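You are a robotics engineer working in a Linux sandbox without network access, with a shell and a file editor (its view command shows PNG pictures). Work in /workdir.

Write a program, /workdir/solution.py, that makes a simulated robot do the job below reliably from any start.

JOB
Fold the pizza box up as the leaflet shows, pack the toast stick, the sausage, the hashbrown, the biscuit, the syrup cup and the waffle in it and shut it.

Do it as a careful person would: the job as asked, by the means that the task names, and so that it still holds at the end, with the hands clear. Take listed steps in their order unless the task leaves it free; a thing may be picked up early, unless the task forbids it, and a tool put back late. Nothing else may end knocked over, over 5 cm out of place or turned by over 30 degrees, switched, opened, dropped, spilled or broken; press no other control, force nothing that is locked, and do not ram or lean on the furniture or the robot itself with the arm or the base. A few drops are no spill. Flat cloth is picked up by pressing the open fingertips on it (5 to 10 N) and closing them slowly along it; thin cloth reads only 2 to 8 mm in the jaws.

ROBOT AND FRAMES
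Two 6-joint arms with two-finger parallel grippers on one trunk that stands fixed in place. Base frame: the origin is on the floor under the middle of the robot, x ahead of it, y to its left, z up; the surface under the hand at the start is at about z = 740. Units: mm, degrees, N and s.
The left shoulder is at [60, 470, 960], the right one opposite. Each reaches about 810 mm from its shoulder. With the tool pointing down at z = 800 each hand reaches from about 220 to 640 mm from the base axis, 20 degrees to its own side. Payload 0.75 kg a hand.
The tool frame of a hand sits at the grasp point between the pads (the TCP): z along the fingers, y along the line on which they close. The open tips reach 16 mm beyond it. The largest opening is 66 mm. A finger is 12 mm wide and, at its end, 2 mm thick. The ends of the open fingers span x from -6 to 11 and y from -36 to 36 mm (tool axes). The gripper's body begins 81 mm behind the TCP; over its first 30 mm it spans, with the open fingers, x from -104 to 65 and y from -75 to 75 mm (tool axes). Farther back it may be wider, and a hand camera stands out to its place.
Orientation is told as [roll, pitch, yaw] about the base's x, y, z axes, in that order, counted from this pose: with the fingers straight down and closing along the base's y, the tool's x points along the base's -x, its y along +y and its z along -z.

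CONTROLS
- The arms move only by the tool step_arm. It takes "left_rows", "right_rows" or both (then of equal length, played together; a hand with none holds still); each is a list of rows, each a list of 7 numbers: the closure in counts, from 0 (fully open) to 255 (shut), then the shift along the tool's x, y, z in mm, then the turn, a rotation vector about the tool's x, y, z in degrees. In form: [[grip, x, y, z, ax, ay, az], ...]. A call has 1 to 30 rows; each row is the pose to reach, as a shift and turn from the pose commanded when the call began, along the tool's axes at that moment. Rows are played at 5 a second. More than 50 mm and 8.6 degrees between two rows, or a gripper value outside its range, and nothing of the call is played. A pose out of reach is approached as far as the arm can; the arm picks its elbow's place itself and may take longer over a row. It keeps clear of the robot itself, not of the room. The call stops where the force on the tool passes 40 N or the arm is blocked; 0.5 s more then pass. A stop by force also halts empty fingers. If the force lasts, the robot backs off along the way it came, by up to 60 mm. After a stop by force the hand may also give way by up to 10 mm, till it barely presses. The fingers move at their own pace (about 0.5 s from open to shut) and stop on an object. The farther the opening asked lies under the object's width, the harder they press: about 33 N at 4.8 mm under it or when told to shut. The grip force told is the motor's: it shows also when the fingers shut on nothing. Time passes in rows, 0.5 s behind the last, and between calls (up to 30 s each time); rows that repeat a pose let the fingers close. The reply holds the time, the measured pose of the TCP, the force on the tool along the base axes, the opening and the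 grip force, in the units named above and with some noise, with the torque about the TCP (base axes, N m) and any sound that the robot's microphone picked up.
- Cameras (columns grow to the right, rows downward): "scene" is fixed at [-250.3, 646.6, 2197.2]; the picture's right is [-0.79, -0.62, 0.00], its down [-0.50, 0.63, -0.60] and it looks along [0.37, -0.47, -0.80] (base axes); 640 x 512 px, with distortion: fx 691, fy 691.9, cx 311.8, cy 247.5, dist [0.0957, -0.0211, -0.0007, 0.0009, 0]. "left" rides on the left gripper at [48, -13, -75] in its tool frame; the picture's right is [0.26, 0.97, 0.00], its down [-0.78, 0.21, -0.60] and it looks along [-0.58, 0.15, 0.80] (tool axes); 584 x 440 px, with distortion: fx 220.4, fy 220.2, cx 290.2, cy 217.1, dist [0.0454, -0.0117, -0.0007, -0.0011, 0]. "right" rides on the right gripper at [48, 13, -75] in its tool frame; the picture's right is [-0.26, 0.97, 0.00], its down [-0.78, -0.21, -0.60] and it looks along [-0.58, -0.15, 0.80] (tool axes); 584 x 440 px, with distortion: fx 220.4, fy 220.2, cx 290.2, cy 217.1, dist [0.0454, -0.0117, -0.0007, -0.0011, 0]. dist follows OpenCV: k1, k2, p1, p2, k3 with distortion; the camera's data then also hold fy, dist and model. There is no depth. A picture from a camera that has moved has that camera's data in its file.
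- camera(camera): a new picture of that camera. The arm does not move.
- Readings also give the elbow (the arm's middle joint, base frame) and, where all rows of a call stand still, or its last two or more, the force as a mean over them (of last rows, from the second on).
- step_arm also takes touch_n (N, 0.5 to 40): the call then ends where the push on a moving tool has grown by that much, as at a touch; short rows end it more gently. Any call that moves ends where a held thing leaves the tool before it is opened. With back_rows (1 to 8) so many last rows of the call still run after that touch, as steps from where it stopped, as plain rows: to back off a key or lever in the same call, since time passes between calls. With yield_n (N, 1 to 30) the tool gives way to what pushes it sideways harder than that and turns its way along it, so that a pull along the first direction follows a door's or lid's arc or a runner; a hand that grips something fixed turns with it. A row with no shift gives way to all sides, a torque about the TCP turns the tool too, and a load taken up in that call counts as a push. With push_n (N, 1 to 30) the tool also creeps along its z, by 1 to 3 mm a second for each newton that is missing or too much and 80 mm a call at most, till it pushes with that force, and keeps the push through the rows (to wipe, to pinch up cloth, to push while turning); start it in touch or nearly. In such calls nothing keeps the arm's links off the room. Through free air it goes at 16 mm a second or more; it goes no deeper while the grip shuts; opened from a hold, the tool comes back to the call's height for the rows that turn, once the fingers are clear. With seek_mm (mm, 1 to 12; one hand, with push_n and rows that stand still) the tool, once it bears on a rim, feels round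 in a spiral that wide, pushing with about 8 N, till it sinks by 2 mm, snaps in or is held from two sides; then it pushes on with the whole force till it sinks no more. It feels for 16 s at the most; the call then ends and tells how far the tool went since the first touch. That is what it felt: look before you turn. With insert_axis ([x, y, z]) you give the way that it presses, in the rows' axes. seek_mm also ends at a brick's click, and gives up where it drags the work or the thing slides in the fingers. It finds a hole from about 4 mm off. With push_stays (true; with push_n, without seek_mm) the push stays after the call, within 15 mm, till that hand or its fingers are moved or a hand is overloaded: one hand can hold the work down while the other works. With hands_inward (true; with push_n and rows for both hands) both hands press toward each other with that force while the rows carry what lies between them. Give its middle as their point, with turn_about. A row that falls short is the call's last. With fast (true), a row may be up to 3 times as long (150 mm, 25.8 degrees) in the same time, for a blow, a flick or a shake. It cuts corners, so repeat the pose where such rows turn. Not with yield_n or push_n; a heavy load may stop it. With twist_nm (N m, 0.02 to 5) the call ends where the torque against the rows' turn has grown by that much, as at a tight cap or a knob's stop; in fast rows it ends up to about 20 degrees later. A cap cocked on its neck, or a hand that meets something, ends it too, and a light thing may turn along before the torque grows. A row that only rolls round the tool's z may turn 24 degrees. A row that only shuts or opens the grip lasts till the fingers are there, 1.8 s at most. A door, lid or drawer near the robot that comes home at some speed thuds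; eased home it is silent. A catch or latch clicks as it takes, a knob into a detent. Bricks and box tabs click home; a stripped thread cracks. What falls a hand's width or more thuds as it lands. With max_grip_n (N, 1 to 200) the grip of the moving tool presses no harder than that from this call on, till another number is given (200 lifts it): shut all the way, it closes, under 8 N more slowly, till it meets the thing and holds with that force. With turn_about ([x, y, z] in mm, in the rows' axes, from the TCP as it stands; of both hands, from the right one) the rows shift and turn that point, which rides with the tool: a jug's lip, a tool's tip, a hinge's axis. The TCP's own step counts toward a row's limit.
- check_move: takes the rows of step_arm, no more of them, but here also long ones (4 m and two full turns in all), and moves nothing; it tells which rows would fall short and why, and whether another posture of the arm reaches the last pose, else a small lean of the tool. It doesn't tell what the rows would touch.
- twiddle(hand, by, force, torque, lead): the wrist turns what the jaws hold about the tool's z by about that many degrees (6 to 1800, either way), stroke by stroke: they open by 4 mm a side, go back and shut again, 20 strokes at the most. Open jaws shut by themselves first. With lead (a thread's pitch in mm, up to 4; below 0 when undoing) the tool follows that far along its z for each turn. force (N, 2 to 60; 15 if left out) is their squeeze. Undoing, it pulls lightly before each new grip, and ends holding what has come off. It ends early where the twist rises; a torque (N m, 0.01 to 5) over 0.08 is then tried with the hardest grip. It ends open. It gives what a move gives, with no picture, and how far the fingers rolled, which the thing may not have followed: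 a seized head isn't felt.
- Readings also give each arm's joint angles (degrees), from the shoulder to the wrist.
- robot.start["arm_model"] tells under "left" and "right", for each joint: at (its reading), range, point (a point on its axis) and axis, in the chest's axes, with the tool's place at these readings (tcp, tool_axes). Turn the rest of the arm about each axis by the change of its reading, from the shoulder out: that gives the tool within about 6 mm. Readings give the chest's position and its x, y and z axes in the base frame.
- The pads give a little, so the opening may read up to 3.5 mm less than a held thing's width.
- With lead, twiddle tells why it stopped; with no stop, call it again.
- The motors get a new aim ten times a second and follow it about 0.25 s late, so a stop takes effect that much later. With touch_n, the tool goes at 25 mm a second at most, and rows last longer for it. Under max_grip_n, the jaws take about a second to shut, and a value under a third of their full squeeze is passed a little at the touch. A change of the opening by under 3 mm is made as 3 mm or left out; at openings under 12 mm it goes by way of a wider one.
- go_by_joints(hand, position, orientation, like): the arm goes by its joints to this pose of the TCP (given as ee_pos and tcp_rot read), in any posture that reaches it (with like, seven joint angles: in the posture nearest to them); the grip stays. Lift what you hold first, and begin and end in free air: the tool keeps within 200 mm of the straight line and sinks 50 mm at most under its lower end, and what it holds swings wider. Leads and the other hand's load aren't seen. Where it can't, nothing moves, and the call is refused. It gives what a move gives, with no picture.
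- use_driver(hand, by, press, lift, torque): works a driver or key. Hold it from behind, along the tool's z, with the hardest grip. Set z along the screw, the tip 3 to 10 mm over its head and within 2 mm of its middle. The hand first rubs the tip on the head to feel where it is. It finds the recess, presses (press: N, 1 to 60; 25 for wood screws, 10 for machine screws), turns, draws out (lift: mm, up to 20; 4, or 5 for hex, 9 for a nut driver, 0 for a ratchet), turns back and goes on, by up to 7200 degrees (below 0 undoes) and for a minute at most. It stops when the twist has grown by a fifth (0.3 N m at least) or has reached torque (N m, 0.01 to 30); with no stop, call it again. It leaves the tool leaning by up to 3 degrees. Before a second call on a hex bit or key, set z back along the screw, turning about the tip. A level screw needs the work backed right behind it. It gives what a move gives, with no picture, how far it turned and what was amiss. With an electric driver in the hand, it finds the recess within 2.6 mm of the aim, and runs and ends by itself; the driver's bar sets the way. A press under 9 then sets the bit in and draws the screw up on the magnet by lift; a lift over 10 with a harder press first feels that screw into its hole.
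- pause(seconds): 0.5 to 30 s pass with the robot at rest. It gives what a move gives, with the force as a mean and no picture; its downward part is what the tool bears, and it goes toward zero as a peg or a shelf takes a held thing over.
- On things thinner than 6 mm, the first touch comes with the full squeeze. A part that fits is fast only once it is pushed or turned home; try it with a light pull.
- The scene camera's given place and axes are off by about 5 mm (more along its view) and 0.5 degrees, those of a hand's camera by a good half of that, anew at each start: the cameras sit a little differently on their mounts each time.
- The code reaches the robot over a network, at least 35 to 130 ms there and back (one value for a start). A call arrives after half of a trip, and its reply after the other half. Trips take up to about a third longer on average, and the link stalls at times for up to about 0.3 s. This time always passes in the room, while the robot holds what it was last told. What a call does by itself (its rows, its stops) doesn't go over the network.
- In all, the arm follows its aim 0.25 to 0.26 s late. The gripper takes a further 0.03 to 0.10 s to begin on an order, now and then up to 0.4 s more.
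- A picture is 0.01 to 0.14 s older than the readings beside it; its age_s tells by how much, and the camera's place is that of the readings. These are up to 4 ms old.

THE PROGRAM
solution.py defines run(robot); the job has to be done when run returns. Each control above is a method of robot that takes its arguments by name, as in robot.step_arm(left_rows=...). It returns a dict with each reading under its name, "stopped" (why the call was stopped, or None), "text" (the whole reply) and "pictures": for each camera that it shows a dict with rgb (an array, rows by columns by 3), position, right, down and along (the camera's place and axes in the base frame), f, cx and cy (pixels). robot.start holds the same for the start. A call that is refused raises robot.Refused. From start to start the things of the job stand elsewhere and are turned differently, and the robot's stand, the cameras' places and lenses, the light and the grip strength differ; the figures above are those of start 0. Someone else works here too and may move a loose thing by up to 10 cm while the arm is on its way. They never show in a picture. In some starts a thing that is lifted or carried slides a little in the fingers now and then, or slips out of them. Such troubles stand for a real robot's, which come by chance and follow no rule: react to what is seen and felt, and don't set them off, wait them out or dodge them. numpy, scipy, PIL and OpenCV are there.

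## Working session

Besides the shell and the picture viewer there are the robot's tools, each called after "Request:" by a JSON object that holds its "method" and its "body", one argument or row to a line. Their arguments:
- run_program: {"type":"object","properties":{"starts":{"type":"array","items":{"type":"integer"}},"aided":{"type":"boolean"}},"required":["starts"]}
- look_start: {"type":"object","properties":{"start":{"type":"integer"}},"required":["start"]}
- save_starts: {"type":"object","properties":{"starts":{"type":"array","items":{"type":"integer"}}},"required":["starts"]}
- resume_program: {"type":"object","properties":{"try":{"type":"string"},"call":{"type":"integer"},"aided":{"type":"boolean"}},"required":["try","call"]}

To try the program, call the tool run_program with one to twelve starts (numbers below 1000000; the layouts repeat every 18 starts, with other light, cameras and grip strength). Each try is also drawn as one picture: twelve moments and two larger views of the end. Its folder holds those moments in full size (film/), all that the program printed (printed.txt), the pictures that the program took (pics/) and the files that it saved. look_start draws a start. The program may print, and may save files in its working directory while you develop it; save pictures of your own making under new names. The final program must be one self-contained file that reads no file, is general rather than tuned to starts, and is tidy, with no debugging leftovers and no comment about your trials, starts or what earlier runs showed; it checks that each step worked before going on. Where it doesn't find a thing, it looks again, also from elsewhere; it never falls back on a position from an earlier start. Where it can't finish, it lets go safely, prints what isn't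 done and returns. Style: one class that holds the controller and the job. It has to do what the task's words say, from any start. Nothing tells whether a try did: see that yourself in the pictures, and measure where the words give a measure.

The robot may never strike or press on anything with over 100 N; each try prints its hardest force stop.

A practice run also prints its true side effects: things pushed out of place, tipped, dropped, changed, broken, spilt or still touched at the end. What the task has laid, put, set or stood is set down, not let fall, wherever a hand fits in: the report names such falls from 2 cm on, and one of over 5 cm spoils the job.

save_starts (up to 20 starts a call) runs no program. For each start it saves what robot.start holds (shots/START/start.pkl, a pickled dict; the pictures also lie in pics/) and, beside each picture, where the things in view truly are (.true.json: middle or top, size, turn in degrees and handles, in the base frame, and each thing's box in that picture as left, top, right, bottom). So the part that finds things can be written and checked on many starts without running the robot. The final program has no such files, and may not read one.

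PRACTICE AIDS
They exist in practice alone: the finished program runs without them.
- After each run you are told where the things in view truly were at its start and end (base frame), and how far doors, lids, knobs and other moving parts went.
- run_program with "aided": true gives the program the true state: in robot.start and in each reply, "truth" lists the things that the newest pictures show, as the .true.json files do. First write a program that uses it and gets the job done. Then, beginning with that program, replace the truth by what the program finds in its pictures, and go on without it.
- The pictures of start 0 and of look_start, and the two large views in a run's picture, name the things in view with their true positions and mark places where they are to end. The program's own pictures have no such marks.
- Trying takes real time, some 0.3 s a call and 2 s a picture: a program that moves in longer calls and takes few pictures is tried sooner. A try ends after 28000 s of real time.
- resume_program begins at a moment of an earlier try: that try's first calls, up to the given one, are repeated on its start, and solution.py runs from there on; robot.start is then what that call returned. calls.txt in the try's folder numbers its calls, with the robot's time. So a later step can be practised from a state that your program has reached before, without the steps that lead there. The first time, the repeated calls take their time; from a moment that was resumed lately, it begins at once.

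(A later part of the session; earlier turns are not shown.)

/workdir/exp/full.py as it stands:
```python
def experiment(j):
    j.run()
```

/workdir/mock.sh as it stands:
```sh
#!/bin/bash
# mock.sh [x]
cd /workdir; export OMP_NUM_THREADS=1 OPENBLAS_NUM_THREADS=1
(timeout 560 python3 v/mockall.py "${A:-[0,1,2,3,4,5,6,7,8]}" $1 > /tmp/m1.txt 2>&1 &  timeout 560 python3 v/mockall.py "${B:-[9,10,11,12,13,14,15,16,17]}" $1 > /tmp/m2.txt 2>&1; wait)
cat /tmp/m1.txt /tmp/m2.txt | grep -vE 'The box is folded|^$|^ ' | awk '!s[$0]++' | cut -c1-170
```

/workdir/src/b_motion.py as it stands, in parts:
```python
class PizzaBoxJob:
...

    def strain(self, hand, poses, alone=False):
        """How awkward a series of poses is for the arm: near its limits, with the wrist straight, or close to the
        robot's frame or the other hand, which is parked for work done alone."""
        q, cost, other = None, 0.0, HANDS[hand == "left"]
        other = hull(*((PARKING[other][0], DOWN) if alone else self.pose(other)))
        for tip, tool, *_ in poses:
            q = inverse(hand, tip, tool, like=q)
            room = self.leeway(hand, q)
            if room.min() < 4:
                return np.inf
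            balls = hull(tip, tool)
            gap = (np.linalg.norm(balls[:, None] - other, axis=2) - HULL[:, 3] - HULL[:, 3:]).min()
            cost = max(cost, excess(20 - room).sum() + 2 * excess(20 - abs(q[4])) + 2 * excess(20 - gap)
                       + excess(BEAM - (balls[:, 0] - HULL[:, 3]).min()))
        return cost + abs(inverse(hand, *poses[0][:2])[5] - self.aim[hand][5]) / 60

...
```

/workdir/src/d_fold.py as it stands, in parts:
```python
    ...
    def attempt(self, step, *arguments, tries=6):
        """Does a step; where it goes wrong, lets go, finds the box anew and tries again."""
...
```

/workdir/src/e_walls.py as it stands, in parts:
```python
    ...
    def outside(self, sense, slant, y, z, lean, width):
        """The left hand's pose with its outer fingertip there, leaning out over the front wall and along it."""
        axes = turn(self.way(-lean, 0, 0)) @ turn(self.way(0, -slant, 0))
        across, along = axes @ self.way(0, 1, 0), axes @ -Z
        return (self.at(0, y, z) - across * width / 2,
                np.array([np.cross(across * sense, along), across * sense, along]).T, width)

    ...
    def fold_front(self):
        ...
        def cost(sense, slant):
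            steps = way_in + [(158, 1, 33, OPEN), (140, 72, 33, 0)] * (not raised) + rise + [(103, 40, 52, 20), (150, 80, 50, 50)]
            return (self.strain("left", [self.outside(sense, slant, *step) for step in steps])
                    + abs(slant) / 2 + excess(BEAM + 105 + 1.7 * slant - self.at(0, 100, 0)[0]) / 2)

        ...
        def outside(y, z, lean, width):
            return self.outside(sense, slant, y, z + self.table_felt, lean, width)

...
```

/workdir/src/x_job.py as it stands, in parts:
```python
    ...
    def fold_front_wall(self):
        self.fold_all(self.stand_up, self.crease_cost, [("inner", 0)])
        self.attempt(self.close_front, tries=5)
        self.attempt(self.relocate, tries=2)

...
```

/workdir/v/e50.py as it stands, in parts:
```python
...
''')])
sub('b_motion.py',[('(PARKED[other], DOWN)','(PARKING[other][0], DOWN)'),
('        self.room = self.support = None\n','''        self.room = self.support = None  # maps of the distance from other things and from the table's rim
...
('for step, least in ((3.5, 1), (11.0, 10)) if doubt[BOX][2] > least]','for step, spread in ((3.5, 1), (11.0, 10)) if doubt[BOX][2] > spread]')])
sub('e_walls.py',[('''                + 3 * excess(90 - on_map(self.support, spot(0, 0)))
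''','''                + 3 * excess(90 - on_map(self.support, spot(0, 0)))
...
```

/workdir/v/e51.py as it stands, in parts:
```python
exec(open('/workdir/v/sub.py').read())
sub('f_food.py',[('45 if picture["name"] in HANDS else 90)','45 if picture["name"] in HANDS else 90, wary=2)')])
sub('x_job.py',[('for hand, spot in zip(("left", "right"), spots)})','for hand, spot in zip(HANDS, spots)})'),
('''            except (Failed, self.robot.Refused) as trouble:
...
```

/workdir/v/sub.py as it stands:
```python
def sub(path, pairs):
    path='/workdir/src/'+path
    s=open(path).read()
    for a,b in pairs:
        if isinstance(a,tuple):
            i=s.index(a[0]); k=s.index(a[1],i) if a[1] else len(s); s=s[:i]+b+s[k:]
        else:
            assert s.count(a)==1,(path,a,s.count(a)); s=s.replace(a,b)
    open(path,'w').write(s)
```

```bash
cd /workdir; cat > v/e52.py <<'E'
exec(open('/workdir/v/sub.py').read())
sub('b_motion.py',[('def strain(self, hand, poses, alone=False):','def strain(self, hand, poses, alone=False, margin=4.0):'),('if room.min() < 4:','if room.min() < margin:')])
sub('e_walls.py',[('[self.outside(sense, slant, *step) for step in steps])','[self.outside(sense, slant, *step) for step in steps], margin=1.5)')])
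sub('x_job.py',[('self.attempt(self.close_front, tries=5)','self.attempt(self.close_front, tries=7)')])
E
python3 v/e52.py; ./mk.sh full.py; A="[8]" B="[9]" ./mock.sh x; rm -rf runs/07[0-8]_*/pics runs/07[0-8]_*/shot*.pkl
```

```text
8 t 1204 shifts 8 front [ 301 -309   -3] 722 back [ 374 -236    3] 680 front:1 8 32 |
9 t 1192 shifts 6 front [ 340 -248   -6] 684 back [ 369 -161    5] 610 front:1 4 14 |
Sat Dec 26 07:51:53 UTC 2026
```

Request:
{"method": "run_program", "body": {
  "starts": [296,303,305,306,310,311,312,313,314,315,316,320],
  "aided": true
}}

```text
start 296: the program ran to its end; ended at 895 s after 414 calls; force stops 1, the hardest at 40 N; side effects: none; picture: runs/083_start296/film.png
truly, at the start (base frame, mm): pizza box middle [347.0, -325.0, 741.0], turned -166.0 degrees; toast stick middle [320.0, -27.0, 762.0], turned -24.0 degrees; pizza box inside top [347.0, -327.0, 743.0], turned -166.0 degrees; sausage middle [338.0, 32.0, 762.0], turned -29.0 degrees; hashbrown middle [342.0, 119.0, 760.0], turned 62.0 degrees; biscuit middle [423.0, 79.0, 764.0], turned -26.0 degrees; syrup cup middle [384.0, 204.0, 763.0], turned -26.0 degrees; waffle middle [461.0, 157.0, 760.0], turned -23.0 degrees; pizza box left side middle [466.0, -296.0, 741.0], turned to 0.0 degrees (shut 90.0, open 0.0); pizza box left front ear middle [436.0, -172.0, 741.0], turned to -0.0 degrees (shut 90.0, open 0.0); pizza box front wall middle [316.0, -201.0, 741.0], turned to -0.0 degrees (shut 90.0, open 0.0); pizza box wall top middle [309.0, -172.0, 741.0], turned to -0.0 degrees (shut 90.0, open 0.0); pizza box inner wall middle [302.0, -143.0, 741.0], turned to 0.0 degrees (shut 90.0, open 0.0); pizza box left back ear middle [497.0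, -419.0, 741.0], turned to 0.0 degrees (shut 90.0, open 0.0); serving board middle [371.0, 76.0, 746.0], turned -26.0 degrees; box leaflet middle [716.0, -217.0, 873.0], turned -91.0 degrees
truly, at the end (base frame, mm): pizza box middle [312.0, -320.0, 742.0], turned -177.0 degrees; toast stick middle [320.0, -27.0, 762.0], turned -24.0 degrees; pizza box inside top [312.0, -322.0, 743.0], turned -177.0 degrees; sausage middle [338.0, 32.0, 762.0], turned -29.0 degrees; hashbrown middle [342.0, 119.0, 760.0], turned 62.0 degrees; biscuit middle [423.0, 79.0, 764.0], turned -26.0 degrees; syrup cup middle [384.0, 204.0, 763.0], turned -26.0 degrees; waffle middle [461.0, 157.0, 760.0], turned -23.0 degrees; pizza box right lid wing middle [211.0, -580.0, 742.0], turned to 0.2 degrees (shut 90.0, open 0.0); pizza box lid flap middle [329.0, -689.0, 742.0], turned to 0.0 degrees (shut 90.0, open 0.0); pizza box lid middle [324.0, -571.0, 741.0], turned to 0.0 degrees (shut 90.0, open 0.0); pizza box right back ear middle [249.0, -424.0, 768.0], turned to 84.0 degrees (shut 90.0, open 0.0); pizza box left lid wing middle [437.0, -569.0, 742.0], turned to 0.1 degrees (shut 90.0, open 0.0); pizza box back wall middle [318.0, -448.0, 742.0], turned to -0.0 degrees (shut 90.0, open 0.0)
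truly, parts that move: pizza box left side turns from 90 (shut) to 0 (open) degrees: 0 at the start, 0 to 136.4 on the way, 70.5 at the end; pizza box left front ear turns from 90 (shut) to 0 (open) degrees: -0 at the start, -3.4 to 139.7 on the way, 81.5 at the end; pizza box front wall turns from 90 (shut) to 0 (open) degrees: -0 at the start, -0.2 to 0.8 on the way, 0.1 at the end; pizza box wall top turns from 90 (shut) to 0 (open) degrees: -0 at the start, -0.4 to 12.2 on the way, 1.2 at the end; pizza box inner wall turns from 90 (shut) to 0 (open) degrees: 0 at the start, -0.1 to 115.8 on the way, 58 at the end; pizza box left back ear turns from 90 (shut) to 0 (open) degrees: 0 at the start, -3.4 to 140.5 on the way, 82.4 at the end; pizza box lid flap turns from 90 (shut) to 0 (open) degrees: 0 at the start, 0 to 0 on the way, 0 at the end; pizza box lid turns from 90 (shut) to 0 (open) degrees: 0 at the start, -0.2 to 0 on the way, 0 at the end
Stopped because the left hand can't reach the front wall. Not done: folding the front wall, folding the wings and the flap, raising the back wall and the lid, packing the foods, shutting the lid.

start 303: the program ran to its end; ended at 1948 s after 886 calls; force stops 0; side effects: none; picture: runs/083_start303/film.png
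truly, at the start (base frame, mm): pizza box middle [427.0, -373.0, 741.0], turned 152.0 degrees; toast stick middle [511.0, -33.0, 762.0], turned 67.0 degrees; pizza box inside top [426.0, -375.0, 743.0], turned 152.0 degrees; sausage middle [452.0, -17.0, 762.0], turned 62.0 degrees; hashbrown middle [365.0, -16.0, 760.0], turned 153.0 degrees; biscuit middle [402.0, 66.0, 764.0], turned 65.0 degrees; syrup cup middle [278.0, 24.0, 763.0], turned 65.0 degrees; waffle middle [323.0, 102.0, 760.0], turned 68.0 degrees; pizza box front wall middle [487.0, -260.0, 741.0], turned to -0.0 degrees (shut 90.0, open 0.0); pizza box right front ear middle [378.0, -203.0, 741.0], turned to -0.0 degrees (shut 90.0, open 0.0); pizza box wall top middle [501.0, -234.0, 741.0], turned to -0.0 degrees (shut 90.0, open 0.0); pizza box right side middle [318.0, -316.0, 741.0], turned to 0.0 degrees (shut 90.0, open 0.0); pizza box inner wall middle [515.0, -208.0, 741.0], turned to 0.0 degrees (shut 90.0, open 0.0); pizza box left front ear middle [596.0, -319.0, 741.0], turned to -0.0 degrees (shut 90.0, open 0.0); pizza box left side middle [536.0, -431.0, 741.0], turned to 0.0 degrees (shut 90.0, open 0.0); pizza box back wall middle [367.0, -487.0, 741.0], turned to -0.0 degrees (shut 90.0, open 0.0)
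truly, at the end (base frame, mm): pizza box middle [335.0, -232.0, 741.0], turned -159.0 degrees; toast stick middle [305.0, -293.0, 753.0], turned 111.0 degrees; pizza box inside top [336.0, -233.0, 743.0], turned -159.0 degrees; sausage middle [344.0, -285.0, 753.0], turned 111.0 degrees; hashbrown middle [398.0, -263.0, 751.0], turned 110.0 degrees; biscuit middle [269.0, -199.0, 755.0], turned 146.0 degrees; syrup cup middle [326.0, -213.0, 754.0], turned 55.0 degrees; waffle middle [369.0, -177.0, 751.0], turned 21.0 degrees
truly, parts that move: pizza box front wall turns from 90 (shut) to 0 (open) degrees: -0 at the start, -0.2 to 90.5 on the way, 89.6 at the end; pizza box right front ear turns from 90 (shut) to 0 (open) degrees: -0 at the start, -31.5 to 140.7 on the way, 89.6 at the end; pizza box wall top turns from 90 (shut) to 0 (open) degrees: -0 at the start, -0.6 to 80.7 on the way, 78.8 at the end; pizza box right side turns from 90 (shut) to 0 (open) degrees: 0 at the start, 0 to 149 on the way, 89.5 at the end; pizza box inner wall turns from 90 (shut) to 0 (open) degrees: 0 at the start, -0.2 to 123.8 on the way, 100.3 at the end; pizza box left front ear turns from 90 (shut) to 0 (open) degrees: -0 at the start, -18.3 to 143.5 on the way, 89.6 at the end; pizza box left side turns from 90 (shut) to 0 (open) degrees: 0 at the start, 0 to 144.2 on the way, 89.6 at the end; pizza box back wall turns from 90 (shut) to 0 (open) degrees: -0 at the start, -0.2 to 90.5 on the way, 88.3 at the end
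The box is folded, packed and shut.

start 305: the program ran to its end; ended at 2112 s after 936 calls; force stops 0; side effects: waffle was let fall 3 cm into its place; picture: runs/083_start305/film.png
truly, at the start (base frame, mm): pizza box middle [490.0, -241.0, 741.0], turned 168.0 degrees; toast stick middle [400.0, 214.0, 762.0], turned -76.0 degrees; pizza box inside top [490.0, -243.0, 743.0], turned 168.0 degrees; sausage middle [457.0, 236.0, 762.0], turned -81.0 degrees; hashbrown middle [528.0, 287.0, 760.0], turned 10.0 degrees; biscuit middle [547.0, 199.0, 764.0], turned -78.0 degrees; syrup cup middle [621.0, 307.0, 763.0], turned -78.0 degrees; waffle middle [632.0, 217.0, 760.0], turned -75.0 degrees; serving board middle [513.0, 238.0, 746.0], turned -78.0 degrees; pizza box right front ear middle [396.0, -91.0, 741.0], turned to -0.0 degrees (shut 90.0, open 0.0); pizza box right side middle [370.0, -216.0, 741.0], turned to 0.0 degrees (shut 90.0, open 0.0); pizza box front wall middle [517.0, -116.0, 741.0], turned to -0.0 degrees (shut 90.0, open 0.0); pizza box wall top middle [523.0, -86.0, 741.0], turned to -0.0 degrees (shut 90.0, open 0.0); pizza box inner wall middle [529.0, -58.0, 741.0], turned to 0.0 degrees (shut 90.0, open 0.0); pizza box right back ear middle [344.0, -341.0, 741.0], turned to 0.0 degrees (shut 90.0, open 0.0)
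truly, at the end (base frame, mm): pizza box middle [384.0, -50.0, 741.0], turned -177.0 degrees; toast stick middle [331.0, -83.0, 753.0], turned -89.0 degrees; pizza box inside top [385.0, -51.0, 743.0], turned -177.0 degrees; sausage middle [377.0, -101.0, 753.0], turned -88.0 degrees; hashbrown middle [433.0, -100.0, 751.0], turned -85.0 degrees; biscuit middle [331.0, -3.0, 755.0], turned -148.0 degrees; syrup cup middle [380.0, -17.0, 754.0], turned -112.0 degrees; waffle middle [436.0, -10.0, 751.0], turned -172.0 degrees
truly, parts that move: pizza box right front ear turns from 90 (shut) to 0 (open) degrees: -0 at the start, -29.4 to 144.3 on the way, 89.6 at the end; pizza box right side turns from 90 (shut) to 0 (open) degrees: 0 at the start, 0 to 148.5 on the way, 89.6 at the end; pizza box front wall turns from 90 (shut) to 0 (open) degrees: -0 at the start, -0.8 to 90.5 on the way, 89.6 at the end; pizza box wall top turns from 90 (shut) to 0 (open) degrees: -0 at the start, -0.1 to 80.5 on the way, 79.6 at the end; pizza box inner wall turns from 90 (shut) to 0 (open) degrees: 0 at the start, -0.1 to 133 on the way, 99.5 at the end; pizza box right back ear turns from 90 (shut) to 0 (open) degrees: 0 at the start, -29.9 to 157.1 on the way, 89.5 at the end; pizza box lid flap turns from 90 (shut) to 0 (open) degrees: 0 at the start, -0.1 to 124.3 on the way, 85.6 at the end; pizza box lid turns from 90 (shut) to 0 (open) degrees: 0 at the start, -0.4 to 94.2 on the way, 94.2 at the end
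The box is folded, packed and shut.

start 306: the program ran to its end; ended at 2096 s after 977 calls; force stops 2, the hardest at 40 N; side effects: none; picture: runs/083_start306/film.png
truly, at the start (base frame, mm): pizza box middle [384.0, -298.0, 741.0], turned 172.0 degrees; toast stick middle [312.0, 92.0, 762.0], turned -100.0 degrees; pizza box inside top [384.0, -300.0, 743.0], turned 172.0 degrees; sausage middle [373.0, 90.0, 762.0], turned -105.0 degrees; hashbrown middle [459.0, 108.0, 760.0], turned -14.0 degrees; biscuit middle [440.0, 20.0, 764.0], turned -102.0 degrees; syrup cup middle [552.0, 89.0, 763.0], turned -102.0 degrees; waffle middle [526.0, 2.0, 760.0], turned -99.0 degrees; pizza box front wall middle [403.0, -172.0, 741.0], turned to -0.0 degrees (shut 90.0, open 0.0); pizza box wall top middle [408.0, -142.0, 741.0], turned to -0.0 degrees (shut 90.0, open 0.0); pizza box inner wall middle [412.0, -113.0, 741.0], turned to 0.0 degrees (shut 90.0, open 0.0); pizza box right front ear middle [281.0, -154.0, 741.0], turned to -0.0 degrees (shut 90.0, open 0.0); pizza box right side middle [263.0, -280.0, 741.0], turned to 0.0 degrees (shut 90.0, open 0.0); pizza box left front ear middle [525.0, -190.0, 741.0], turned to -0.0 degrees (shut 90.0, open 0.0); serving board middle [425.0, 69.0, 746.0], turned -102.0 degrees; pizza box left side middle [506.0, -316.0, 741.0], turned to 0.0 degrees (shut 90.0, open 0.0)
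truly, at the end (base frame, mm): pizza box middle [329.0, -143.0, 741.0], turned -165.0 degrees; toast stick middle [292.0, -198.0, 753.0], turned -75.0 degrees; pizza box inside top [329.0, -144.0, 743.0], turned -165.0 degrees; sausage middle [332.0, -195.0, 753.0], turned -74.0 degrees; hashbrown middle [388.0, -182.0, 751.0], turned 106.0 degrees; biscuit middle [268.0, -107.0, 755.0], turned -10.0 degrees; syrup cup middle [319.0, -128.0, 754.0], turned -131.0 degrees; waffle middle [371.0, -89.0, 751.0], turned -163.0 degrees
truly, parts that move: pizza box front wall turns from 90 (shut) to 0 (open) degrees: -0 at the start, -0.2 to 90.5 on the way, 89.6 at the end; pizza box wall top turns from 90 (shut) to 0 (open) degrees: -0 at the start, -0.4 to 81 on the way, 78.6 at the end; pizza box inner wall turns from 90 (shut) to 0 (open) degrees: 0 at the start, 0 to 130.8 on the way, 100.5 at the end; pizza box right front ear turns from 90 (shut) to 0 (open) degrees: -0 at the start, -35 to 145.6 on the way, 89.6 at the end; pizza box right side turns from 90 (shut) to 0 (open) degrees: 0 at the start, 0 to 148.8 on the way, 89.3 at the end; pizza box left front ear turns from 90 (shut) to 0 (open) degrees: -0 at the start, -19.9 to 141.1 on the way, 89.6 at the end; pizza box left side turns from 90 (shut) to 0 (open) degrees: 0 at the start, 0 to 144.9 on the way, 89.3 at the end; pizza box lid flap turns from 90 (shut) to 0 (open) degrees: 0 at the start, 0 to 126.1 on the way, 88.2 at the end
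The box is folded, packed and shut.

start 310: the program ran to its end; ended at 1822 s after 828 calls; force stops 0; side effects: none; picture: runs/083_start310/film.png
truly, at the start (base frame, mm): pizza box middle [517.0, -284.0, 741.0], turned 162.0 degrees; toast stick middle [510.0, 279.0, 762.0], turned 172.0 degrees; pizza box inside top [516.0, -286.0, 743.0], turned 162.0 degrees; sausage middle [510.0, 219.0, 762.0], turned 167.0 degrees; hashbrown middle [531.0, 134.0, 760.0], turned -102.0 degrees; biscuit middle [442.0, 149.0, 764.0], turned 170.0 degrees; syrup cup middle [515.0, 40.0, 763.0], turned 170.0 degrees; waffle middle [428.0, 63.0, 760.0], turned 173.0 degrees; serving board middle [491.0, 166.0, 746.0], turned 170.0 degrees; pizza box right side middle [400.0, -246.0, 741.0], turned to -0.0 degrees (shut 90.0, open 0.0); pizza box right front ear middle [440.0, -125.0, 742.0], turned to -0.0 degrees (shut 90.0, open 0.0); pizza box right back ear middle [360.0, -367.0, 741.0], turned to 0.0 degrees (shut 90.0, open 0.0); pizza box front wall middle [557.0, -163.0, 741.0], turned to -0.0 degrees (shut 90.0, open 0.0); pizza box wall top middle [566.0, -134.0, 741.0], turned to 0.0 degrees (shut 90.0, open 0.0); pizza box inner wall middle [575.0, -106.0, 741.0], turned to 0.0 degrees (shut 90.0, open 0.0); pizza box back wall middle [476.0, -406.0, 742.0], turned to 0.0 degrees (shut 90.0, open 0.0)
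truly, at the end (base frame, mm): pizza box middle [390.0, -116.0, 741.0], turned -175.0 degrees; toast stick middle [361.0, 29.0, 756.0], turned 141.0 degrees; pizza box inside top [390.0, -118.0, 743.0], turned -175.0 degrees; sausage middle [510.0, 219.0, 762.0], turned 167.0 degrees; hashbrown middle [531.0, 134.0, 760.0], turned -102.0 degrees; biscuit middle [443.0, 149.0, 764.0], turned 170.0 degrees; syrup cup middle [515.0, 40.0, 763.0], turned 170.0 degrees; waffle middle [428.0, 63.0, 760.0], turned 173.0 degrees; serving board middle [491.0, 166.0, 746.0], turned 170.0 degrees; pizza box wall top middle [381.0, -18.0, 795.0], turned to 78.7 degrees (shut 90.0, open 0.0); pizza box front wall middle [381.0, -15.0, 768.0], turned to 89.6 degrees (shut 90.0, open 0.0); pizza box inner wall middle [381.0, -22.0, 770.0], turned to 100.3 degrees (shut 90.0, open 0.0); pizza box left side middle [487.0, -107.0, 768.0], turned to 88.7 degrees (shut 90.0, open 0.0); pizza box right side middle [293.0, -125.0, 768.0], turned to 89.1 degrees (shut 90.0, open 0.0)
truly, parts that move: pizza box right side turns from 90 (shut) to 0 (open) degrees: -0 at the start, -0 to 146.9 on the way, 89.1 at the end; pizza box right front ear turns from 90 (shut) to 0 (open) degrees: -0 at the start, -25.7 to 142.5 on the way, 89.6 at the end; pizza box right back ear turns from 90 (shut) to 0 (open) degrees: 0 at the start, -26.1 to 160.6 on the way, 96.1 at the end; pizza box front wall turns from 90 (shut) to 0 (open) degrees: -0 at the start, -0.2 to 90.5 on the way, 89.6 at the end; pizza box wall top turns from 90 (shut) to 0 (open) degrees: 0 at the start, -0.1 to 80.7 on the way, 78.7 at the end; pizza box inner wall turns from 90 (shut) to 0 (open) degrees: 0 at the start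, 0 to 133.2 on the way, 100.3 at the end; pizza box back wall turns from 90 (shut) to 0 (open) degrees: 0 at the start, -0.8 to 37.9 on the way, 37.9 at the end; pizza box lid flap turns from 90 (shut) to 0 (open) degrees: 0 at the start, -0.1 to 116.9 on the way, 59.7 at the end
Stopped because the toast stick can't be found. Not done: packing the foods, shutting the lid.

start 311: the program ran to its end; ended at 2116 s after 925 calls; force stops 0; side effects: none; picture: runs/083_start311/film.png
truly, at the start (base frame, mm): pizza box middle [422.0, -227.0, 741.0], turned -172.0 degrees; toast stick middle [284.0, 95.0, 762.0], turned -84.0 degrees; pizza box inside top [422.0, -229.0, 743.0], turned -172.0 degrees; sausage middle [343.0, 110.0, 762.0], turned -89.0 degrees; hashbrown middle [420.0, 151.0, 760.0], turned 2.0 degrees; biscuit middle [427.0, 61.0, 764.0], turned -86.0 degrees; syrup cup middle [514.0, 158.0, 763.0], turned -86.0 degrees; waffle middle [513.0, 68.0, 760.0], turned -83.0 degrees; pizza box front wall middle [405.0, -100.0, 741.0], turned to -0.0 degrees (shut 90.0, open 0.0); pizza box right side middle [299.0, -243.0, 741.0], turned to 0.0 degrees (shut 90.0, open 0.0); pizza box right front ear middle [283.0, -117.0, 741.0], turned to -0.0 degrees (shut 90.0, open 0.0); pizza box wall top middle [401.0, -70.0, 741.0], turned to -0.0 degrees (shut 90.0, open 0.0); pizza box inner wall middle [397.0, -41.0, 741.0], turned to 0.0 degrees (shut 90.0, open 0.0); pizza box left side middle [544.0, -211.0, 741.0], turned to 0.0 degrees (shut 90.0, open 0.0); pizza box back wall middle [438.0, -354.0, 741.0], turned to -0.0 degrees (shut 90.0, open 0.0); pizza box left front ear middle [527.0, -85.0, 741.0], turned to -0.0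 degrees (shut 90.0, open 0.0)
truly, at the end (base frame, mm): pizza box middle [338.0, -122.0, 741.0], turned -157.0 degrees; toast stick middle [306.0, -180.0, 753.0], turned -67.0 degrees; pizza box inside top [339.0, -123.0, 743.0], turned -157.0 degrees; sausage middle [347.0, -172.0, 753.0], turned -67.0 degrees; biscuit middle [267.0, -89.0, 755.0], turned -2.0 degrees; syrup cup middle [322.0, -105.0, 754.0], turned -75.0 degrees
truly, parts that move: pizza box front wall turns from 90 (shut) to 0 (open) degrees: -0 at the start, -0.2 to 90.5 on the way, 89.6 at the end; pizza box right side turns from 90 (shut) to 0 (open) degrees: 0 at the start, 0 to 147.9 on the way, 89.6 at the end; pizza box right front ear turns from 90 (shut) to 0 (open) degrees: -0 at the start, -27.8 to 144 on the way, 89.6 at the end; pizza box wall top turns from 90 (shut) to 0 (open) degrees: -0 at the start, -0 to 81 on the way, 78.4 at the end; pizza box inner wall turns from 90 (shut) to 0 (open) degrees: 0 at the start, 0 to 135 on the way, 100.6 at the end; pizza box left side turns from 90 (shut) to 0 (open) degrees: 0 at the start, 0 to 145.4 on the way, 89.6 at the end; pizza box back wall turns from 90 (shut) to 0 (open) degrees: -0 at the start, -0.3 to 90.6 on the way, 87.9 at the end; pizza box left front ear turns from 90 (shut) to 0 (open) degrees: -0 at the start, -21.5 to 143.2 on the way, 89.7 at the end
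The box is folded, packed and shut.

start 312: the program ran to its end; ended at 2068 s after 908 calls; force stops 0; side effects: none; picture: runs/083_start312/film.png
truly, at the start (base frame, mm): pizza box middle [407.0, -210.0, 741.0], turned -178.0 degrees; toast stick middle [352.0, 288.0, 762.0], turned -164.0 degrees; pizza box inside top [407.0, -212.0, 743.0], turned -178.0 degrees; sausage middle [377.0, 232.0, 762.0], turned -169.0 degrees; hashbrown middle [431.0, 164.0, 760.0], turned -78.0 degrees; biscuit middle [344.0, 141.0, 764.0], turned -166.0 degrees; syrup cup middle [454.0, 72.0, 763.0], turned -166.0 degrees; waffle middle [365.0, 57.0, 760.0], turned -163.0 degrees; serving board middle [381.0, 177.0, 746.0], turned -166.0 degrees; pizza box right front ear middle [279.0, -87.0, 741.0], turned to -0.0 degrees (shut 90.0, open 0.0); pizza box front wall middle [402.0, -82.0, 741.0], turned to -0.0 degrees (shut 90.0, open 0.0); pizza box right side middle [284.0, -214.0, 741.0], turned to 0.0 degrees (shut 90.0, open 0.0); pizza box wall top middle [401.0, -52.0, 741.0], turned to -0.0 degrees (shut 90.0, open 0.0); pizza box inner wall middle [400.0, -22.0, 741.0], turned to 0.0 degrees (shut 90.0, open 0.0); pizza box left front ear middle [525.0, -78.0, 741.0], turned to -0.0 degrees (shut 90.0, open 0.0); pizza box left side middle [530.0, -205.0, 741.0], turned to 0.0 degrees (shut 90.0, open 0.0)
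truly, at the end (base frame, mm): pizza box middle [339.0, -116.0, 741.0], turned -152.0 degrees; toast stick middle [314.0, -176.0, 753.0], turned -62.0 degrees; pizza box inside top [340.0, -118.0, 743.0], turned -152.0 degrees; sausage middle [355.0, -166.0, 753.0], turned 117.0 degrees; hashbrown middle [404.0, -143.0, 751.0], turned -63.0 degrees; biscuit middle [269.0, -96.0, 755.0], turned 178.0 degrees; syrup cup middle [321.0, -95.0, 754.0], turned -138.0 degrees; waffle middle [363.0, -58.0, 751.0], turned 118.0 degrees
truly, parts that move: pizza box right front ear turns from 90 (shut) to 0 (open) degrees: -0 at the start, -26.2 to 146.3 on the way, 89.6 at the end; pizza box front wall turns from 90 (shut) to 0 (open) degrees: -0 at the start, -0.2 to 90.5 on the way, 89.6 at the end; pizza box right side turns from 90 (shut) to 0 (open) degrees: 0 at the start, 0 to 147.1 on the way, 89.5 at the end; pizza box wall top turns from 90 (shut) to 0 (open) degrees: -0 at the start, -0 to 80.9 on the way, 78.4 at the end; pizza box inner wall turns from 90 (shut) to 0 (open) degrees: 0 at the start, -0.2 to 137.8 on the way, 100.7 at the end; pizza box left front ear turns from 90 (shut) to 0 (open) degrees: -0 at the start, -18.1 to 142.8 on the way, 89.6 at the end; pizza box left side turns from 90 (shut) to 0 (open) degrees: 0 at the start, 0 to 144.2 on the way, 89.5 at the end; pizza box right back ear turns from 90 (shut) to 0 (open) degrees: 0 at the start, -26.6 to 162 on the way, 89.8 at the end
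The box is folded, packed and shut.

start 313: the program ran to its end; ended at 1952 s after 880 calls; force stops 0; side effects: none; picture: runs/083_start313/film.png
truly, at the start (base frame, mm): pizza box middle [388.0, -264.0, 741.0], turned -169.0 degrees; toast stick middle [285.0, 131.0, 762.0], turned -76.0 degrees; pizza box inside top [388.0, -266.0, 743.0], turned -169.0 degrees; sausage middle [342.0, 153.0, 762.0], turned -81.0 degrees; hashbrown middle [413.0, 203.0, 760.0], turned 10.0 degrees; biscuit middle [432.0, 115.0, 764.0], turned -78.0 degrees; syrup cup middle [506.0, 222.0, 763.0], turned -78.0 degrees; waffle middle [517.0, 133.0, 760.0], turned -75.0 degrees; pizza box front wall middle [363.0, -138.0, 741.0], turned to -0.0 degrees (shut 90.0, open 0.0); pizza box wall top middle [358.0, -109.0, 741.0], turned to -0.0 degrees (shut 90.0, open 0.0); pizza box inner wall middle [352.0, -80.0, 741.0], turned to 0.0 degrees (shut 90.0, open 0.0); serving board middle [398.0, 154.0, 746.0], turned -78.0 degrees; pizza box right front ear middle [243.0, -162.0, 741.0], turned to -0.0 degrees (shut 90.0, open 0.0); pizza box left front ear middle [484.0, -116.0, 741.0], turned to -0.0 degrees (shut 90.0, open 0.0); pizza box right side middle [267.0, -288.0, 741.0], turned to 0.0 degrees (shut 90.0, open 0.0); pizza box left side middle [509.0, -241.0, 741.0], turned to 0.0 degrees (shut 90.0, open 0.0)
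truly, at the end (base frame, mm): pizza box middle [397.0, -43.0, 741.0], turned -170.0 degrees; toast stick middle [354.0, -97.0, 753.0], turned -80.0 degrees; pizza box inside top [398.0, -45.0, 743.0], turned -170.0 degrees; sausage middle [397.0, -91.0, 753.0], turned -80.0 degrees; hashbrown middle [448.0, -88.0, 751.0], turned 101.0 degrees; biscuit middle [340.0, -4.0, 755.0], turned -114.0 degrees; syrup cup middle [394.0, -21.0, 754.0], turned -86.0 degrees; waffle middle [445.0, 6.0, 751.0], turned 10.0 degrees
truly, parts that move: pizza box front wall turns from 90 (shut) to 0 (open) degrees: -0 at the start, -0.2 to 90.5 on the way, 89.6 at the end; pizza box wall top turns from 90 (shut) to 0 (open) degrees: -0 at the start, -0.3 to 80.7 on the way, 79.2 at the end; pizza box inner wall turns from 90 (shut) to 0 (open) degrees: 0 at the start, -0.1 to 131.5 on the way, 99.9 at the end; pizza box right front ear turns from 90 (shut) to 0 (open) degrees: -0 at the start, -14.8 to 143.1 on the way, 89.6 at the end; pizza box left front ear turns from 90 (shut) to 0 (open) degrees: -0 at the start, -18.3 to 143.1 on the way, 89.6 at the end; pizza box right side turns from 90 (shut) to 0 (open) degrees: 0 at the start, 0 to 143.1 on the way, 89.3 at the end; pizza box left side turns from 90 (shut) to 0 (open) degrees: 0 at the start, 0 to 144.2 on the way, 89.3 at the end; pizza box lid flap turns from 90 (shut) to 0 (open) degrees: 0 at the start, 0 to 115.3 on the way, 88 at the end
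The box is folded, packed and shut.

start 314: the program ran to its end; ended at 2744 s after 1343 calls; force stops 1, the hardest at 40 N; side effects: none; picture: runs/083_start314/film.png
truly, at the start (base frame, mm): pizza box middle [347.0, -325.0, 741.0], turned -166.0 degrees; toast stick middle [320.0, -27.0, 762.0], turned -24.0 degrees; pizza box inside top [347.0, -327.0, 743.0], turned -166.0 degrees; sausage middle [338.0, 32.0, 762.0], turned -29.0 degrees; hashbrown middle [342.0, 119.0, 760.0], turned 62.0 degrees; biscuit middle [423.0, 79.0, 764.0], turned -26.0 degrees; syrup cup middle [384.0, 204.0, 763.0], turned -26.0 degrees; waffle middle [461.0, 157.0, 760.0], turned -23.0 degrees; pizza box left front ear middle [436.0, -172.0, 741.0], turned to -0.0 degrees (shut 90.0, open 0.0); pizza box front wall middle [316.0, -201.0, 741.0], turned to -0.0 degrees (shut 90.0, open 0.0); pizza box wall top middle [309.0, -172.0, 741.0], turned to -0.0 degrees (shut 90.0, open 0.0); pizza box inner wall middle [302.0, -143.0, 741.0], turned to 0.0 degrees (shut 90.0, open 0.0); pizza box left side middle [466.0, -296.0, 741.0], turned to 0.0 degrees (shut 90.0, open 0.0); pizza box right front ear middle [197.0, -231.0, 741.0], turned to -0.0 degrees (shut 90.0, open 0.0); pizza box right side middle [227.0, -355.0, 741.0], turned to 0.0 degrees (shut 90.0, open 0.0); serving board middle [371.0, 76.0, 746.0], turned -26.0 degrees
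truly, at the end (base frame, mm): pizza box middle [363.0, -207.0, 741.0], turned -174.0 degrees; toast stick middle [315.0, -251.0, 753.0], turned -84.0 degrees; pizza box inside top [363.0, -208.0, 743.0], turned -174.0 degrees; sausage middle [354.0, -255.0, 753.0], turned -84.0 degrees; hashbrown middle [410.0, -250.0, 751.0], turned -82.0 degrees; biscuit middle [302.0, -159.0, 755.0], turned 55.0 degrees; syrup cup middle [353.0, -182.0, 754.0], turned -51.0 degrees; waffle middle [409.0, -161.0, 751.0], turned 6.0 degrees
truly, parts that move: pizza box left front ear turns from 90 (shut) to 0 (open) degrees: -0 at the start, -18 to 142.1 on the way, 89.6 at the end; pizza box front wall turns from 90 (shut) to 0 (open) degrees: -0 at the start, -0.2 to 90.5 on the way, 89.6 at the end; pizza box wall top turns from 90 (shut) to 0 (open) degrees: -0 at the start, -0 to 80.5 on the way, 77.5 at the end; pizza box inner wall turns from 90 (shut) to 0 (open) degrees: 0 at the start, 0 to 135 on the way, 101.6 at the end; pizza box left side turns from 90 (shut) to 0 (open) degrees: 0 at the start, 0 to 144.1 on the way, 89.5 at the end; pizza box right front ear turns from 90 (shut) to 0 (open) degrees: -0 at the start, -23.8 to 143.9 on the way, 89.6 at the end; pizza box right side turns from 90 (shut) to 0 (open) degrees: 0 at the start, 0 to 146.3 on the way, 89.5 at the end; pizza box lid flap turns from 90 (shut) to 0 (open) degrees: 0 at the start, 0 to 127.8 on the way, 86.2 at the end
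The box is folded, packed and shut.

start 315: the program ran to its end; ended at 1955 s after 878 calls; force stops 0; side effects: none; picture: runs/083_start315/film.png
truly, at the start (base frame, mm): pizza box middle [427.0, -320.0, 741.0], turned 157.0 degrees; toast stick middle [315.0, 9.0, 762.0], turned -4.0 degrees; pizza box inside top [427.0, -322.0, 743.0], turned 157.0 degrees; sausage middle [311.0, 70.0, 762.0], turned -9.0 degrees; hashbrown middle [285.0, 153.0, 760.0], turned 82.0 degrees; biscuit middle [374.0, 144.0, 764.0], turned -6.0 degrees; syrup cup middle [295.0, 248.0, 763.0], turned -6.0 degrees; waffle middle [384.0, 230.0, 760.0], turned -3.0 degrees; serving board middle [327.0, 123.0, 746.0], turned -6.0 degrees; pizza box right front ear middle [365.0, -154.0, 741.0], turned to -0.0 degrees (shut 90.0, open 0.0); pizza box right side middle [314.0, -271.0, 741.0], turned to 0.0 degrees (shut 90.0, open 0.0); pizza box inner wall middle [502.0, -148.0, 741.0], turned to 0.0 degrees (shut 90.0, open 0.0); pizza box wall top middle [490.0, -175.0, 741.0], turned to -0.0 degrees (shut 90.0, open 0.0); pizza box front wall middle [478.0, -202.0, 741.0], turned to -0.0 degrees (shut 90.0, open 0.0); pizza box right back ear middle [264.0, -388.0, 741.0], turned to 0.0 degrees (shut 90.0, open 0.0)
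truly, at the end (base frame, mm): pizza box middle [365.0, -144.0, 741.0], turned -173.0 degrees; toast stick middle [317.0, -190.0, 753.0], turned -84.0 degrees; pizza box inside top [366.0, -146.0, 743.0], turned -173.0 degrees; sausage middle [359.0, -197.0, 753.0], turned 98.0 degrees; hashbrown middle [415.0, -192.0, 751.0], turned -82.0 degrees; biscuit middle [305.0, -96.0, 755.0], turned 76.0 degrees; syrup cup middle [355.0, -130.0, 754.0], turned -150.0 degrees; waffle middle [409.0, -95.0, 751.0], turned -83.0 degrees
truly, parts that move: pizza box right front ear turns from 90 (shut) to 0 (open) degrees: -0 at the start, -27.8 to 144 on the way, 89.6 at the end; pizza box right side turns from 90 (shut) to 0 (open) degrees: 0 at the start, 0 to 148.1 on the way, 89.4 at the end; pizza box inner wall turns from 90 (shut) to 0 (open) degrees: 0 at the start, 0 to 132.2 on the way, 100.2 at the end; pizza box wall top turns from 90 (shut) to 0 (open) degrees: -0 at the start, -0.1 to 80.6 on the way, 78.9 at the end; pizza box front wall turns from 90 (shut) to 0 (open) degrees: -0 at the start, -0.2 to 90.5 on the way, 89.6 at the end; pizza box right back ear turns from 90 (shut) to 0 (open) degrees: 0 at the start, -28.2 to 160.4 on the way, 89.5 at the end; pizza box left lid wing turns from 90 (shut) to 0 (open) degrees: 0 at the start, 0 to 161.4 on the way, 92.1 at the end; pizza box lid flap turns from 90 (shut) to 0 (open) degrees: 0 at the start, 0 to 130 on the way, 87.1 at the end
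The box is folded, packed and shut.

start 316: the program ran to its end; ended at 2077 s after 878 calls; force stops 2, the hardest at 40 N; side effects: none; picture: runs/083_start316/film.png
truly, at the start (base frame, mm): pizza box middle [387.0, -380.0, 741.0], turned 155.0 degrees; toast stick middle [300.0, 149.0, 762.0], turned -103.0 degrees; pizza box inside top [386.0, -381.0, 743.0], turned 155.0 degrees; sausage middle [360.0, 143.0, 762.0], turned -108.0 degrees; hashbrown middle [447.0, 156.0, 760.0], turned -17.0 degrees; biscuit middle [424.0, 69.0, 764.0], turned -105.0 degrees; syrup cup middle [539.0, 131.0, 763.0], turned -105.0 degrees; waffle middle [508.0, 47.0, 760.0], turned -102.0 degrees; pizza box right front ear middle [329.0, -212.0, 741.0], turned to -0.0 degrees (shut 90.0, open 0.0); pizza box wall top middle [454.0, -236.0, 741.0], turned to -0.0 degrees (shut 90.0, open 0.0); pizza box front wall middle [441.0, -263.0, 741.0], turned to -0.0 degrees (shut 90.0, open 0.0); pizza box inner wall middle [466.0, -210.0, 741.0], turned to 0.0 degrees (shut 90.0, open 0.0); pizza box right side middle [275.0, -327.0, 741.0], turned to 0.0 degrees (shut 90.0, open 0.0); pizza box left front ear middle [552.0, -316.0, 741.0], turned to -0.0 degrees (shut 90.0, open 0.0); serving board middle [411.0, 119.0, 746.0], turned -105.0 degrees; pizza box left side middle [498.0, -432.0, 741.0], turned to 0.0 degrees (shut 90.0, open 0.0)
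truly, at the end (base frame, mm): pizza box middle [398.0, -109.0, 741.0], turned -176.0 degrees; toast stick middle [347.0, -148.0, 753.0], turned 94.0 degrees; pizza box inside top [398.0, -110.0, 743.0], turned -176.0 degrees; sausage middle [387.0, -157.0, 753.0], turned 91.0 degrees; hashbrown middle [444.0, -158.0, 751.0], turned 93.0 degrees; biscuit middle [340.0, -58.0, 755.0], turned -42.0 degrees; syrup cup middle [389.0, -86.0, 754.0], turned -164.0 degrees; waffle middle [449.0, -68.0, 751.0], turned -176.0 degrees
truly, parts that move: pizza box right front ear turns from 90 (shut) to 0 (open) degrees: -0 at the start, -27.2 to 145 on the way, 89.6 at the end; pizza box wall top turns from 90 (shut) to 0 (open) degrees: -0 at the start, -0 to 81.4 on the way, 80 at the end; pizza box front wall turns from 90 (shut) to 0 (open) degrees: -0 at the start, -1.3 to 90.7 on the way, 89.6 at the end; pizza box inner wall turns from 90 (shut) to 0 (open) degrees: 0 at the start, 0 to 123.2 on the way, 99.1 at the end; pizza box right side turns from 90 (shut) to 0 (open) degrees: 0 at the start, 0 to 147.4 on the way, 89.5 at the end; pizza box left front ear turns from 90 (shut) to 0 (open) degrees: -0 at the start, -24.1 to 141.8 on the way, 89.6 at the end; pizza box left side turns from 90 (shut) to 0 (open) degrees: 0 at the start, 0 to 146.4 on the way, 89.5 at the end; pizza box left lid wing turns from 90 (shut) to 0 (open) degrees: 0 at the start, 0 to 163.7 on the way, 97.6 at the end
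The box is folded, packed and shut.

start 320: the program ran to its end; ended at 2320 s after 997 calls; force stops 0; side effects: none; picture: runs/083_start320/film.png
truly, at the start (base frame, mm): pizza box middle [505.0, -281.0, 741.0], turned 157.0 degrees; toast stick middle [430.0, 53.0, 762.0], turned -37.0 degrees; pizza box inside top [504.0, -282.0, 743.0], turned 157.0 degrees; sausage middle [461.0, 106.0, 762.0], turned -42.0 degrees; hashbrown middle [484.0, 190.0, 760.0], turned 49.0 degrees; biscuit middle [554.0, 133.0, 764.0], turned -39.0 degrees; syrup cup middle [544.0, 264.0, 763.0], turned -39.0 degrees; waffle middle [609.0, 201.0, 760.0], turned -36.0 degrees; serving board middle [503.0, 142.0, 746.0], turned -39.0 degrees; pizza box right side middle [392.0, -232.0, 741.0], turned to 0.0 degrees (shut 90.0, open 0.0); pizza box right front ear middle [442.0, -115.0, 741.0], turned to -0.0 degrees (shut 90.0, open 0.0); pizza box right back ear middle [342.0, -350.0, 741.0], turned to 0.0 degrees (shut 90.0, open 0.0); pizza box front wall middle [555.0, -163.0, 741.0], turned to -0.0 degrees (shut 90.0, open 0.0); pizza box wall top middle [567.0, -135.0, 741.0], turned to -0.0 degrees (shut 90.0, open 0.0); pizza box inner wall middle [579.0, -108.0, 741.0], turned to 0.0 degrees (shut 90.0, open 0.0); pizza box back wall middle [455.0, -399.0, 741.0], turned to -0.0 degrees (shut 90.0, open 0.0)
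truly, at the end (base frame, mm): pizza box middle [365.0, -133.0, 741.0], turned -168.0 degrees; toast stick middle [324.0, -186.0, 753.0], turned 102.0 degrees; pizza box inside top [365.0, -135.0, 743.0], turned -168.0 degrees; sausage middle [364.0, -182.0, 753.0], turned 100.0 degrees; hashbrown middle [418.0, -177.0, 751.0], turned -77.0 degrees; biscuit middle [304.0, -96.0, 755.0], turned -86.0 degrees; syrup cup middle [353.0, -119.0, 754.0], turned -114.0 degrees; waffle middle [404.0, -83.0, 751.0], turned -78.0 degrees
truly, parts that move: pizza box right side turns from 90 (shut) to 0 (open) degrees: 0 at the start, 0 to 145.8 on the way, 89.5 at the end; pizza box right front ear turns from 90 (shut) to 0 (open) degrees: -0 at the start, -26.5 to 143.3 on the way, 89.6 at the end; pizza box right back ear turns from 90 (shut) to 0 (open) degrees: 0 at the start, -26.5 to 156.6 on the way, 89.9 at the end; pizza box front wall turns from 90 (shut) to 0 (open) degrees: -0 at the start, -0.2 to 90.8 on the way, 89.6 at the end; pizza box wall top turns from 90 (shut) to 0 (open) degrees: -0 at the start, -0.2 to 80.9 on the way, 77.6 at the end; pizza box inner wall turns from 90 (shut) to 0 (open) degrees: 0 at the start, 0 to 124.6 on the way, 101.4 at the end; pizza box back wall turns from 90 (shut) to 0 (open) degrees: -0 at the start, -0.6 to 90.6 on the way, 87.9 at the end; pizza box lid flap turns from 90 (shut) to 0 (open) degrees: 0 at the start, 0 to 128.2 on the way, 86.4 at the end
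The box is folded, packed and shut.
```

```bash
cd /workdir; for s in 296 303 305 306 310 311 312 313 314 315 316 320; do echo "== $s"; grep -E 'RETRY' runs/083_start$s/log.txt | cut -c1-140; done; awk -F'[][ ]' '$2>=300' runs/083_start296/log.txt | grep -E '\] (place|front|MARK|look)' | cut -c1-130
```

```text
== 296
[184 365s] RETRY fold_easiest the arm stopped short: stopped in row 13 (right hand): the force on the tool passed its limit at 40 N (the rea
[368 771s] RETRY close_front the left hand can't reach [330. -84. 910.]
[371 779s] RETRY close_front the left hand can't reach [330. -84. 910.]
[392 826s] RETRY close_front the left hand can't reach the front wall
[399 854s] RETRY close_front the left hand can't reach the front wall
[402 863s] RETRY close_front the left hand can't reach the front wall
[405 872s] RETRY close_front the left hand can't reach the front wall
[414 895s] RETRY close_front the left hand can't reach the front wall
== 303
== 305
[835 1870s] RETRY pack_next the syrup cup isn't where it was
== 306
[207 383s] RETRY fold_easiest the arm stopped short: stopped in row 10 (right hand): the force on the tool passed its limit at 40 N (the rea
[285 604s] RETRY fold_easiest the arm stopped short: stopped in row 6 (right hand): the force on the tool passed its limit at 40 N (the read
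== 310
[788 1704s] RETRY pack_next the toast stick can't be found
[800 1744s] RETRY pack_next the toast stick can't be found
[812 1779s] RETRY pack_next the toast stick can't be found
[824 1814s] RETRY pack_next the toast stick can't be found
== 311
[741 1658s] RETRY pack_next the sausage isn't between the fingers
== 312
== 313
== 314
[222 428s] RETRY fold_easiest the arm stopped short: stopped in row 13 (right hand): the force on the tool passed its limit at 40 N (the rea
[477 988s] RETRY close_front the front wall's tabs aren't in their slots
[606 1238s] RETRY fold_easiest the near wing panel doesn't stand
[657 1326s] RETRY fold_easiest the far wing panel doesn't stand
[821 1627s] RETRY fold_easiest the near wing panel doesn't stand
[874 1718s] RETRY fold_easiest the near wing panel doesn't stand
[927 1809s] RETRY fold_easiest the near wing panel doesn't stand
== 315
== 316
[61 113s] RETRY fold_easiest the arm stopped short: stopped in row 7 (right hand): the force on the tool passed its limit at 40 N (the readi
[168 345s] RETRY fold_easiest the arm stopped short: stopped in row 11 (right hand): the force on the tool passed its limit at 40 N (the rea
== 320
[700 1570s] RETRY pack_next the sausage can't be found
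[307 658s] look right 74/0 d [-1.1 -1.6  0.2] inner=18~2/18 far=85~2/70 FFE=85~4/82
[309 661s] look right 37/0 d [-1.2 -1.4  0.1] far=86~2/70 FFE=85~4/82
[321 680s] look right 74/0 d [-1.2 -1.5  0.4] inner=24~2/24 far=86~2/70 FFE=85~4/82
[323 684s] look right 43/0 d [-1.4 -1.6  0.3] far=86~2/70 FFE=85~4/82
[338 707s] look right 78/0 d [-1.6 -0.7 -0.2] inner=31~2/30 far=86~2/70 FFE=85~4/82
[340 711s] look right 41/0 d [-1.7 -0.9 -0.3] far=86~2/70 FFE=85~4/82
[353 732s] look right 62/0 d [ 2.6 -0.6 -0.1] inner=60~1/58 far=86~2/70 FFE=85~4/82 near=86~2/90
[355 735s] look right 51/0 d [ 4.3 -0.5 -0.2] far=84~2/70 near=84~2/90
[355 735s] MARK inner call 355
[355 735s] place [0. 0. 0.] 0 0 now 0 room 23
[361 750s] look right 104/0 d [-2.2 -1.2 -0.4] far=84~2/70
[361 750s] place [-96.  84.   0.] 196 175 now 443 room 20
[367 766s] look right 118/0 d [-2.3 -1.6 -0.1] far=86~2/70
[367 766s] place [0. 0. 0.] 184 184 now 184 room 23
[370 774s] look right 113/0 d [-2.3 -1.7 -0.1] far=86~2/70
[370 774s] place [0. 0. 0.] 195 185 now 195 room 22
[373 782s] look right 122/0 d [-2.  -1.7 -0.1] far=86~2/70
[373 782s] place [36. 12.  0.] 203 186 now 205 room 19
[379 797s] look right 113/0 d [-0.8 -2.2 -0.2] far=86~2/70
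[379 797s] place [0. 0. 0.] 185 185 now 185 room 17
[392 826s] look left 54/2 d [-0.4 -2.7 -0.3] far=85~1/70 near=86~2/90
[392 826s] look left 39/19 d [-0.5 -2.6 -0.3] far=85~2/70 near=86~2/90
[392 826s] look left 42/9 d [-0.3 -2.6 -0.4] far=85~2/70 near=85~1/90
[392 826s] look left 47/30 d [-0.2 -2.5 -0.4] far=85~2/70 near=85~1/90
[392 826s] look left 34/58 d [-0.3 -2.7 -0.4] far=86~2/70 near=86~2/90
[392 826s] look left 58/6 d [-0.7 -2.3 -0.3] far=86~2/70 near=86~2/90
[392 826s] look left 42/1 d [-0.7 -2.4 -0.3] far=86~2/70 near=86~2/90
[392 826s] look left 82/2 d [-0.1 -3.  -0.5] far=86~2/70
[392 826s] look left 39/34 d [ 0.1 -3.1 -0.6] far=86~2/70
[392 826s] look left 66/0 d [ 0.3 -3.5 -0.7] far=86~2/70
[392 826s] MARK ready call 392
[392 826s] front 1 -16 inf
[398 848s] look right 118/0 d [-0.1 -3.5 -0.5] far=86~2/70
[398 848s] place [0. 0. 0.] 199 189 now 199 room 18
[399 854s] MARK ready call 399
[399 854s] front 1 -16 inf
[401 857s] look right 112/0 d [-0.3 -3.1 -0.5] far=86~2/70
[401 857s] place [0. 0. 0.] 208 188 now 208 room 17
[402 863s] MARK ready call 402
[402 863s] front 1 -16 inf
[404 866s] look right 117/0 d [-0.5 -3.1 -0.5] far=86~2/70
[404 866s] place [0. 0. 0.] 217 187 now 217 room 17
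[405 872s] MARK ready call 405
[405 872s] front 1 -16 inf
[407 875s] look right 117/0 d [-0.2 -3.1 -0.5] far=86~2/70
[407 875s] place [-48. -12.   0.] 221 183 now 228 room 19
[413 890s] look right 120/0 d [-0.2 -2.7 -0.7] far=86~2/70
[413 890s] place [0. 0. 0.] 198 178 now 198 room 18
[414 895s] MARK ready call 414
[414 895s] front 1 -16 inf
[414 895s] MARK end call 414
```

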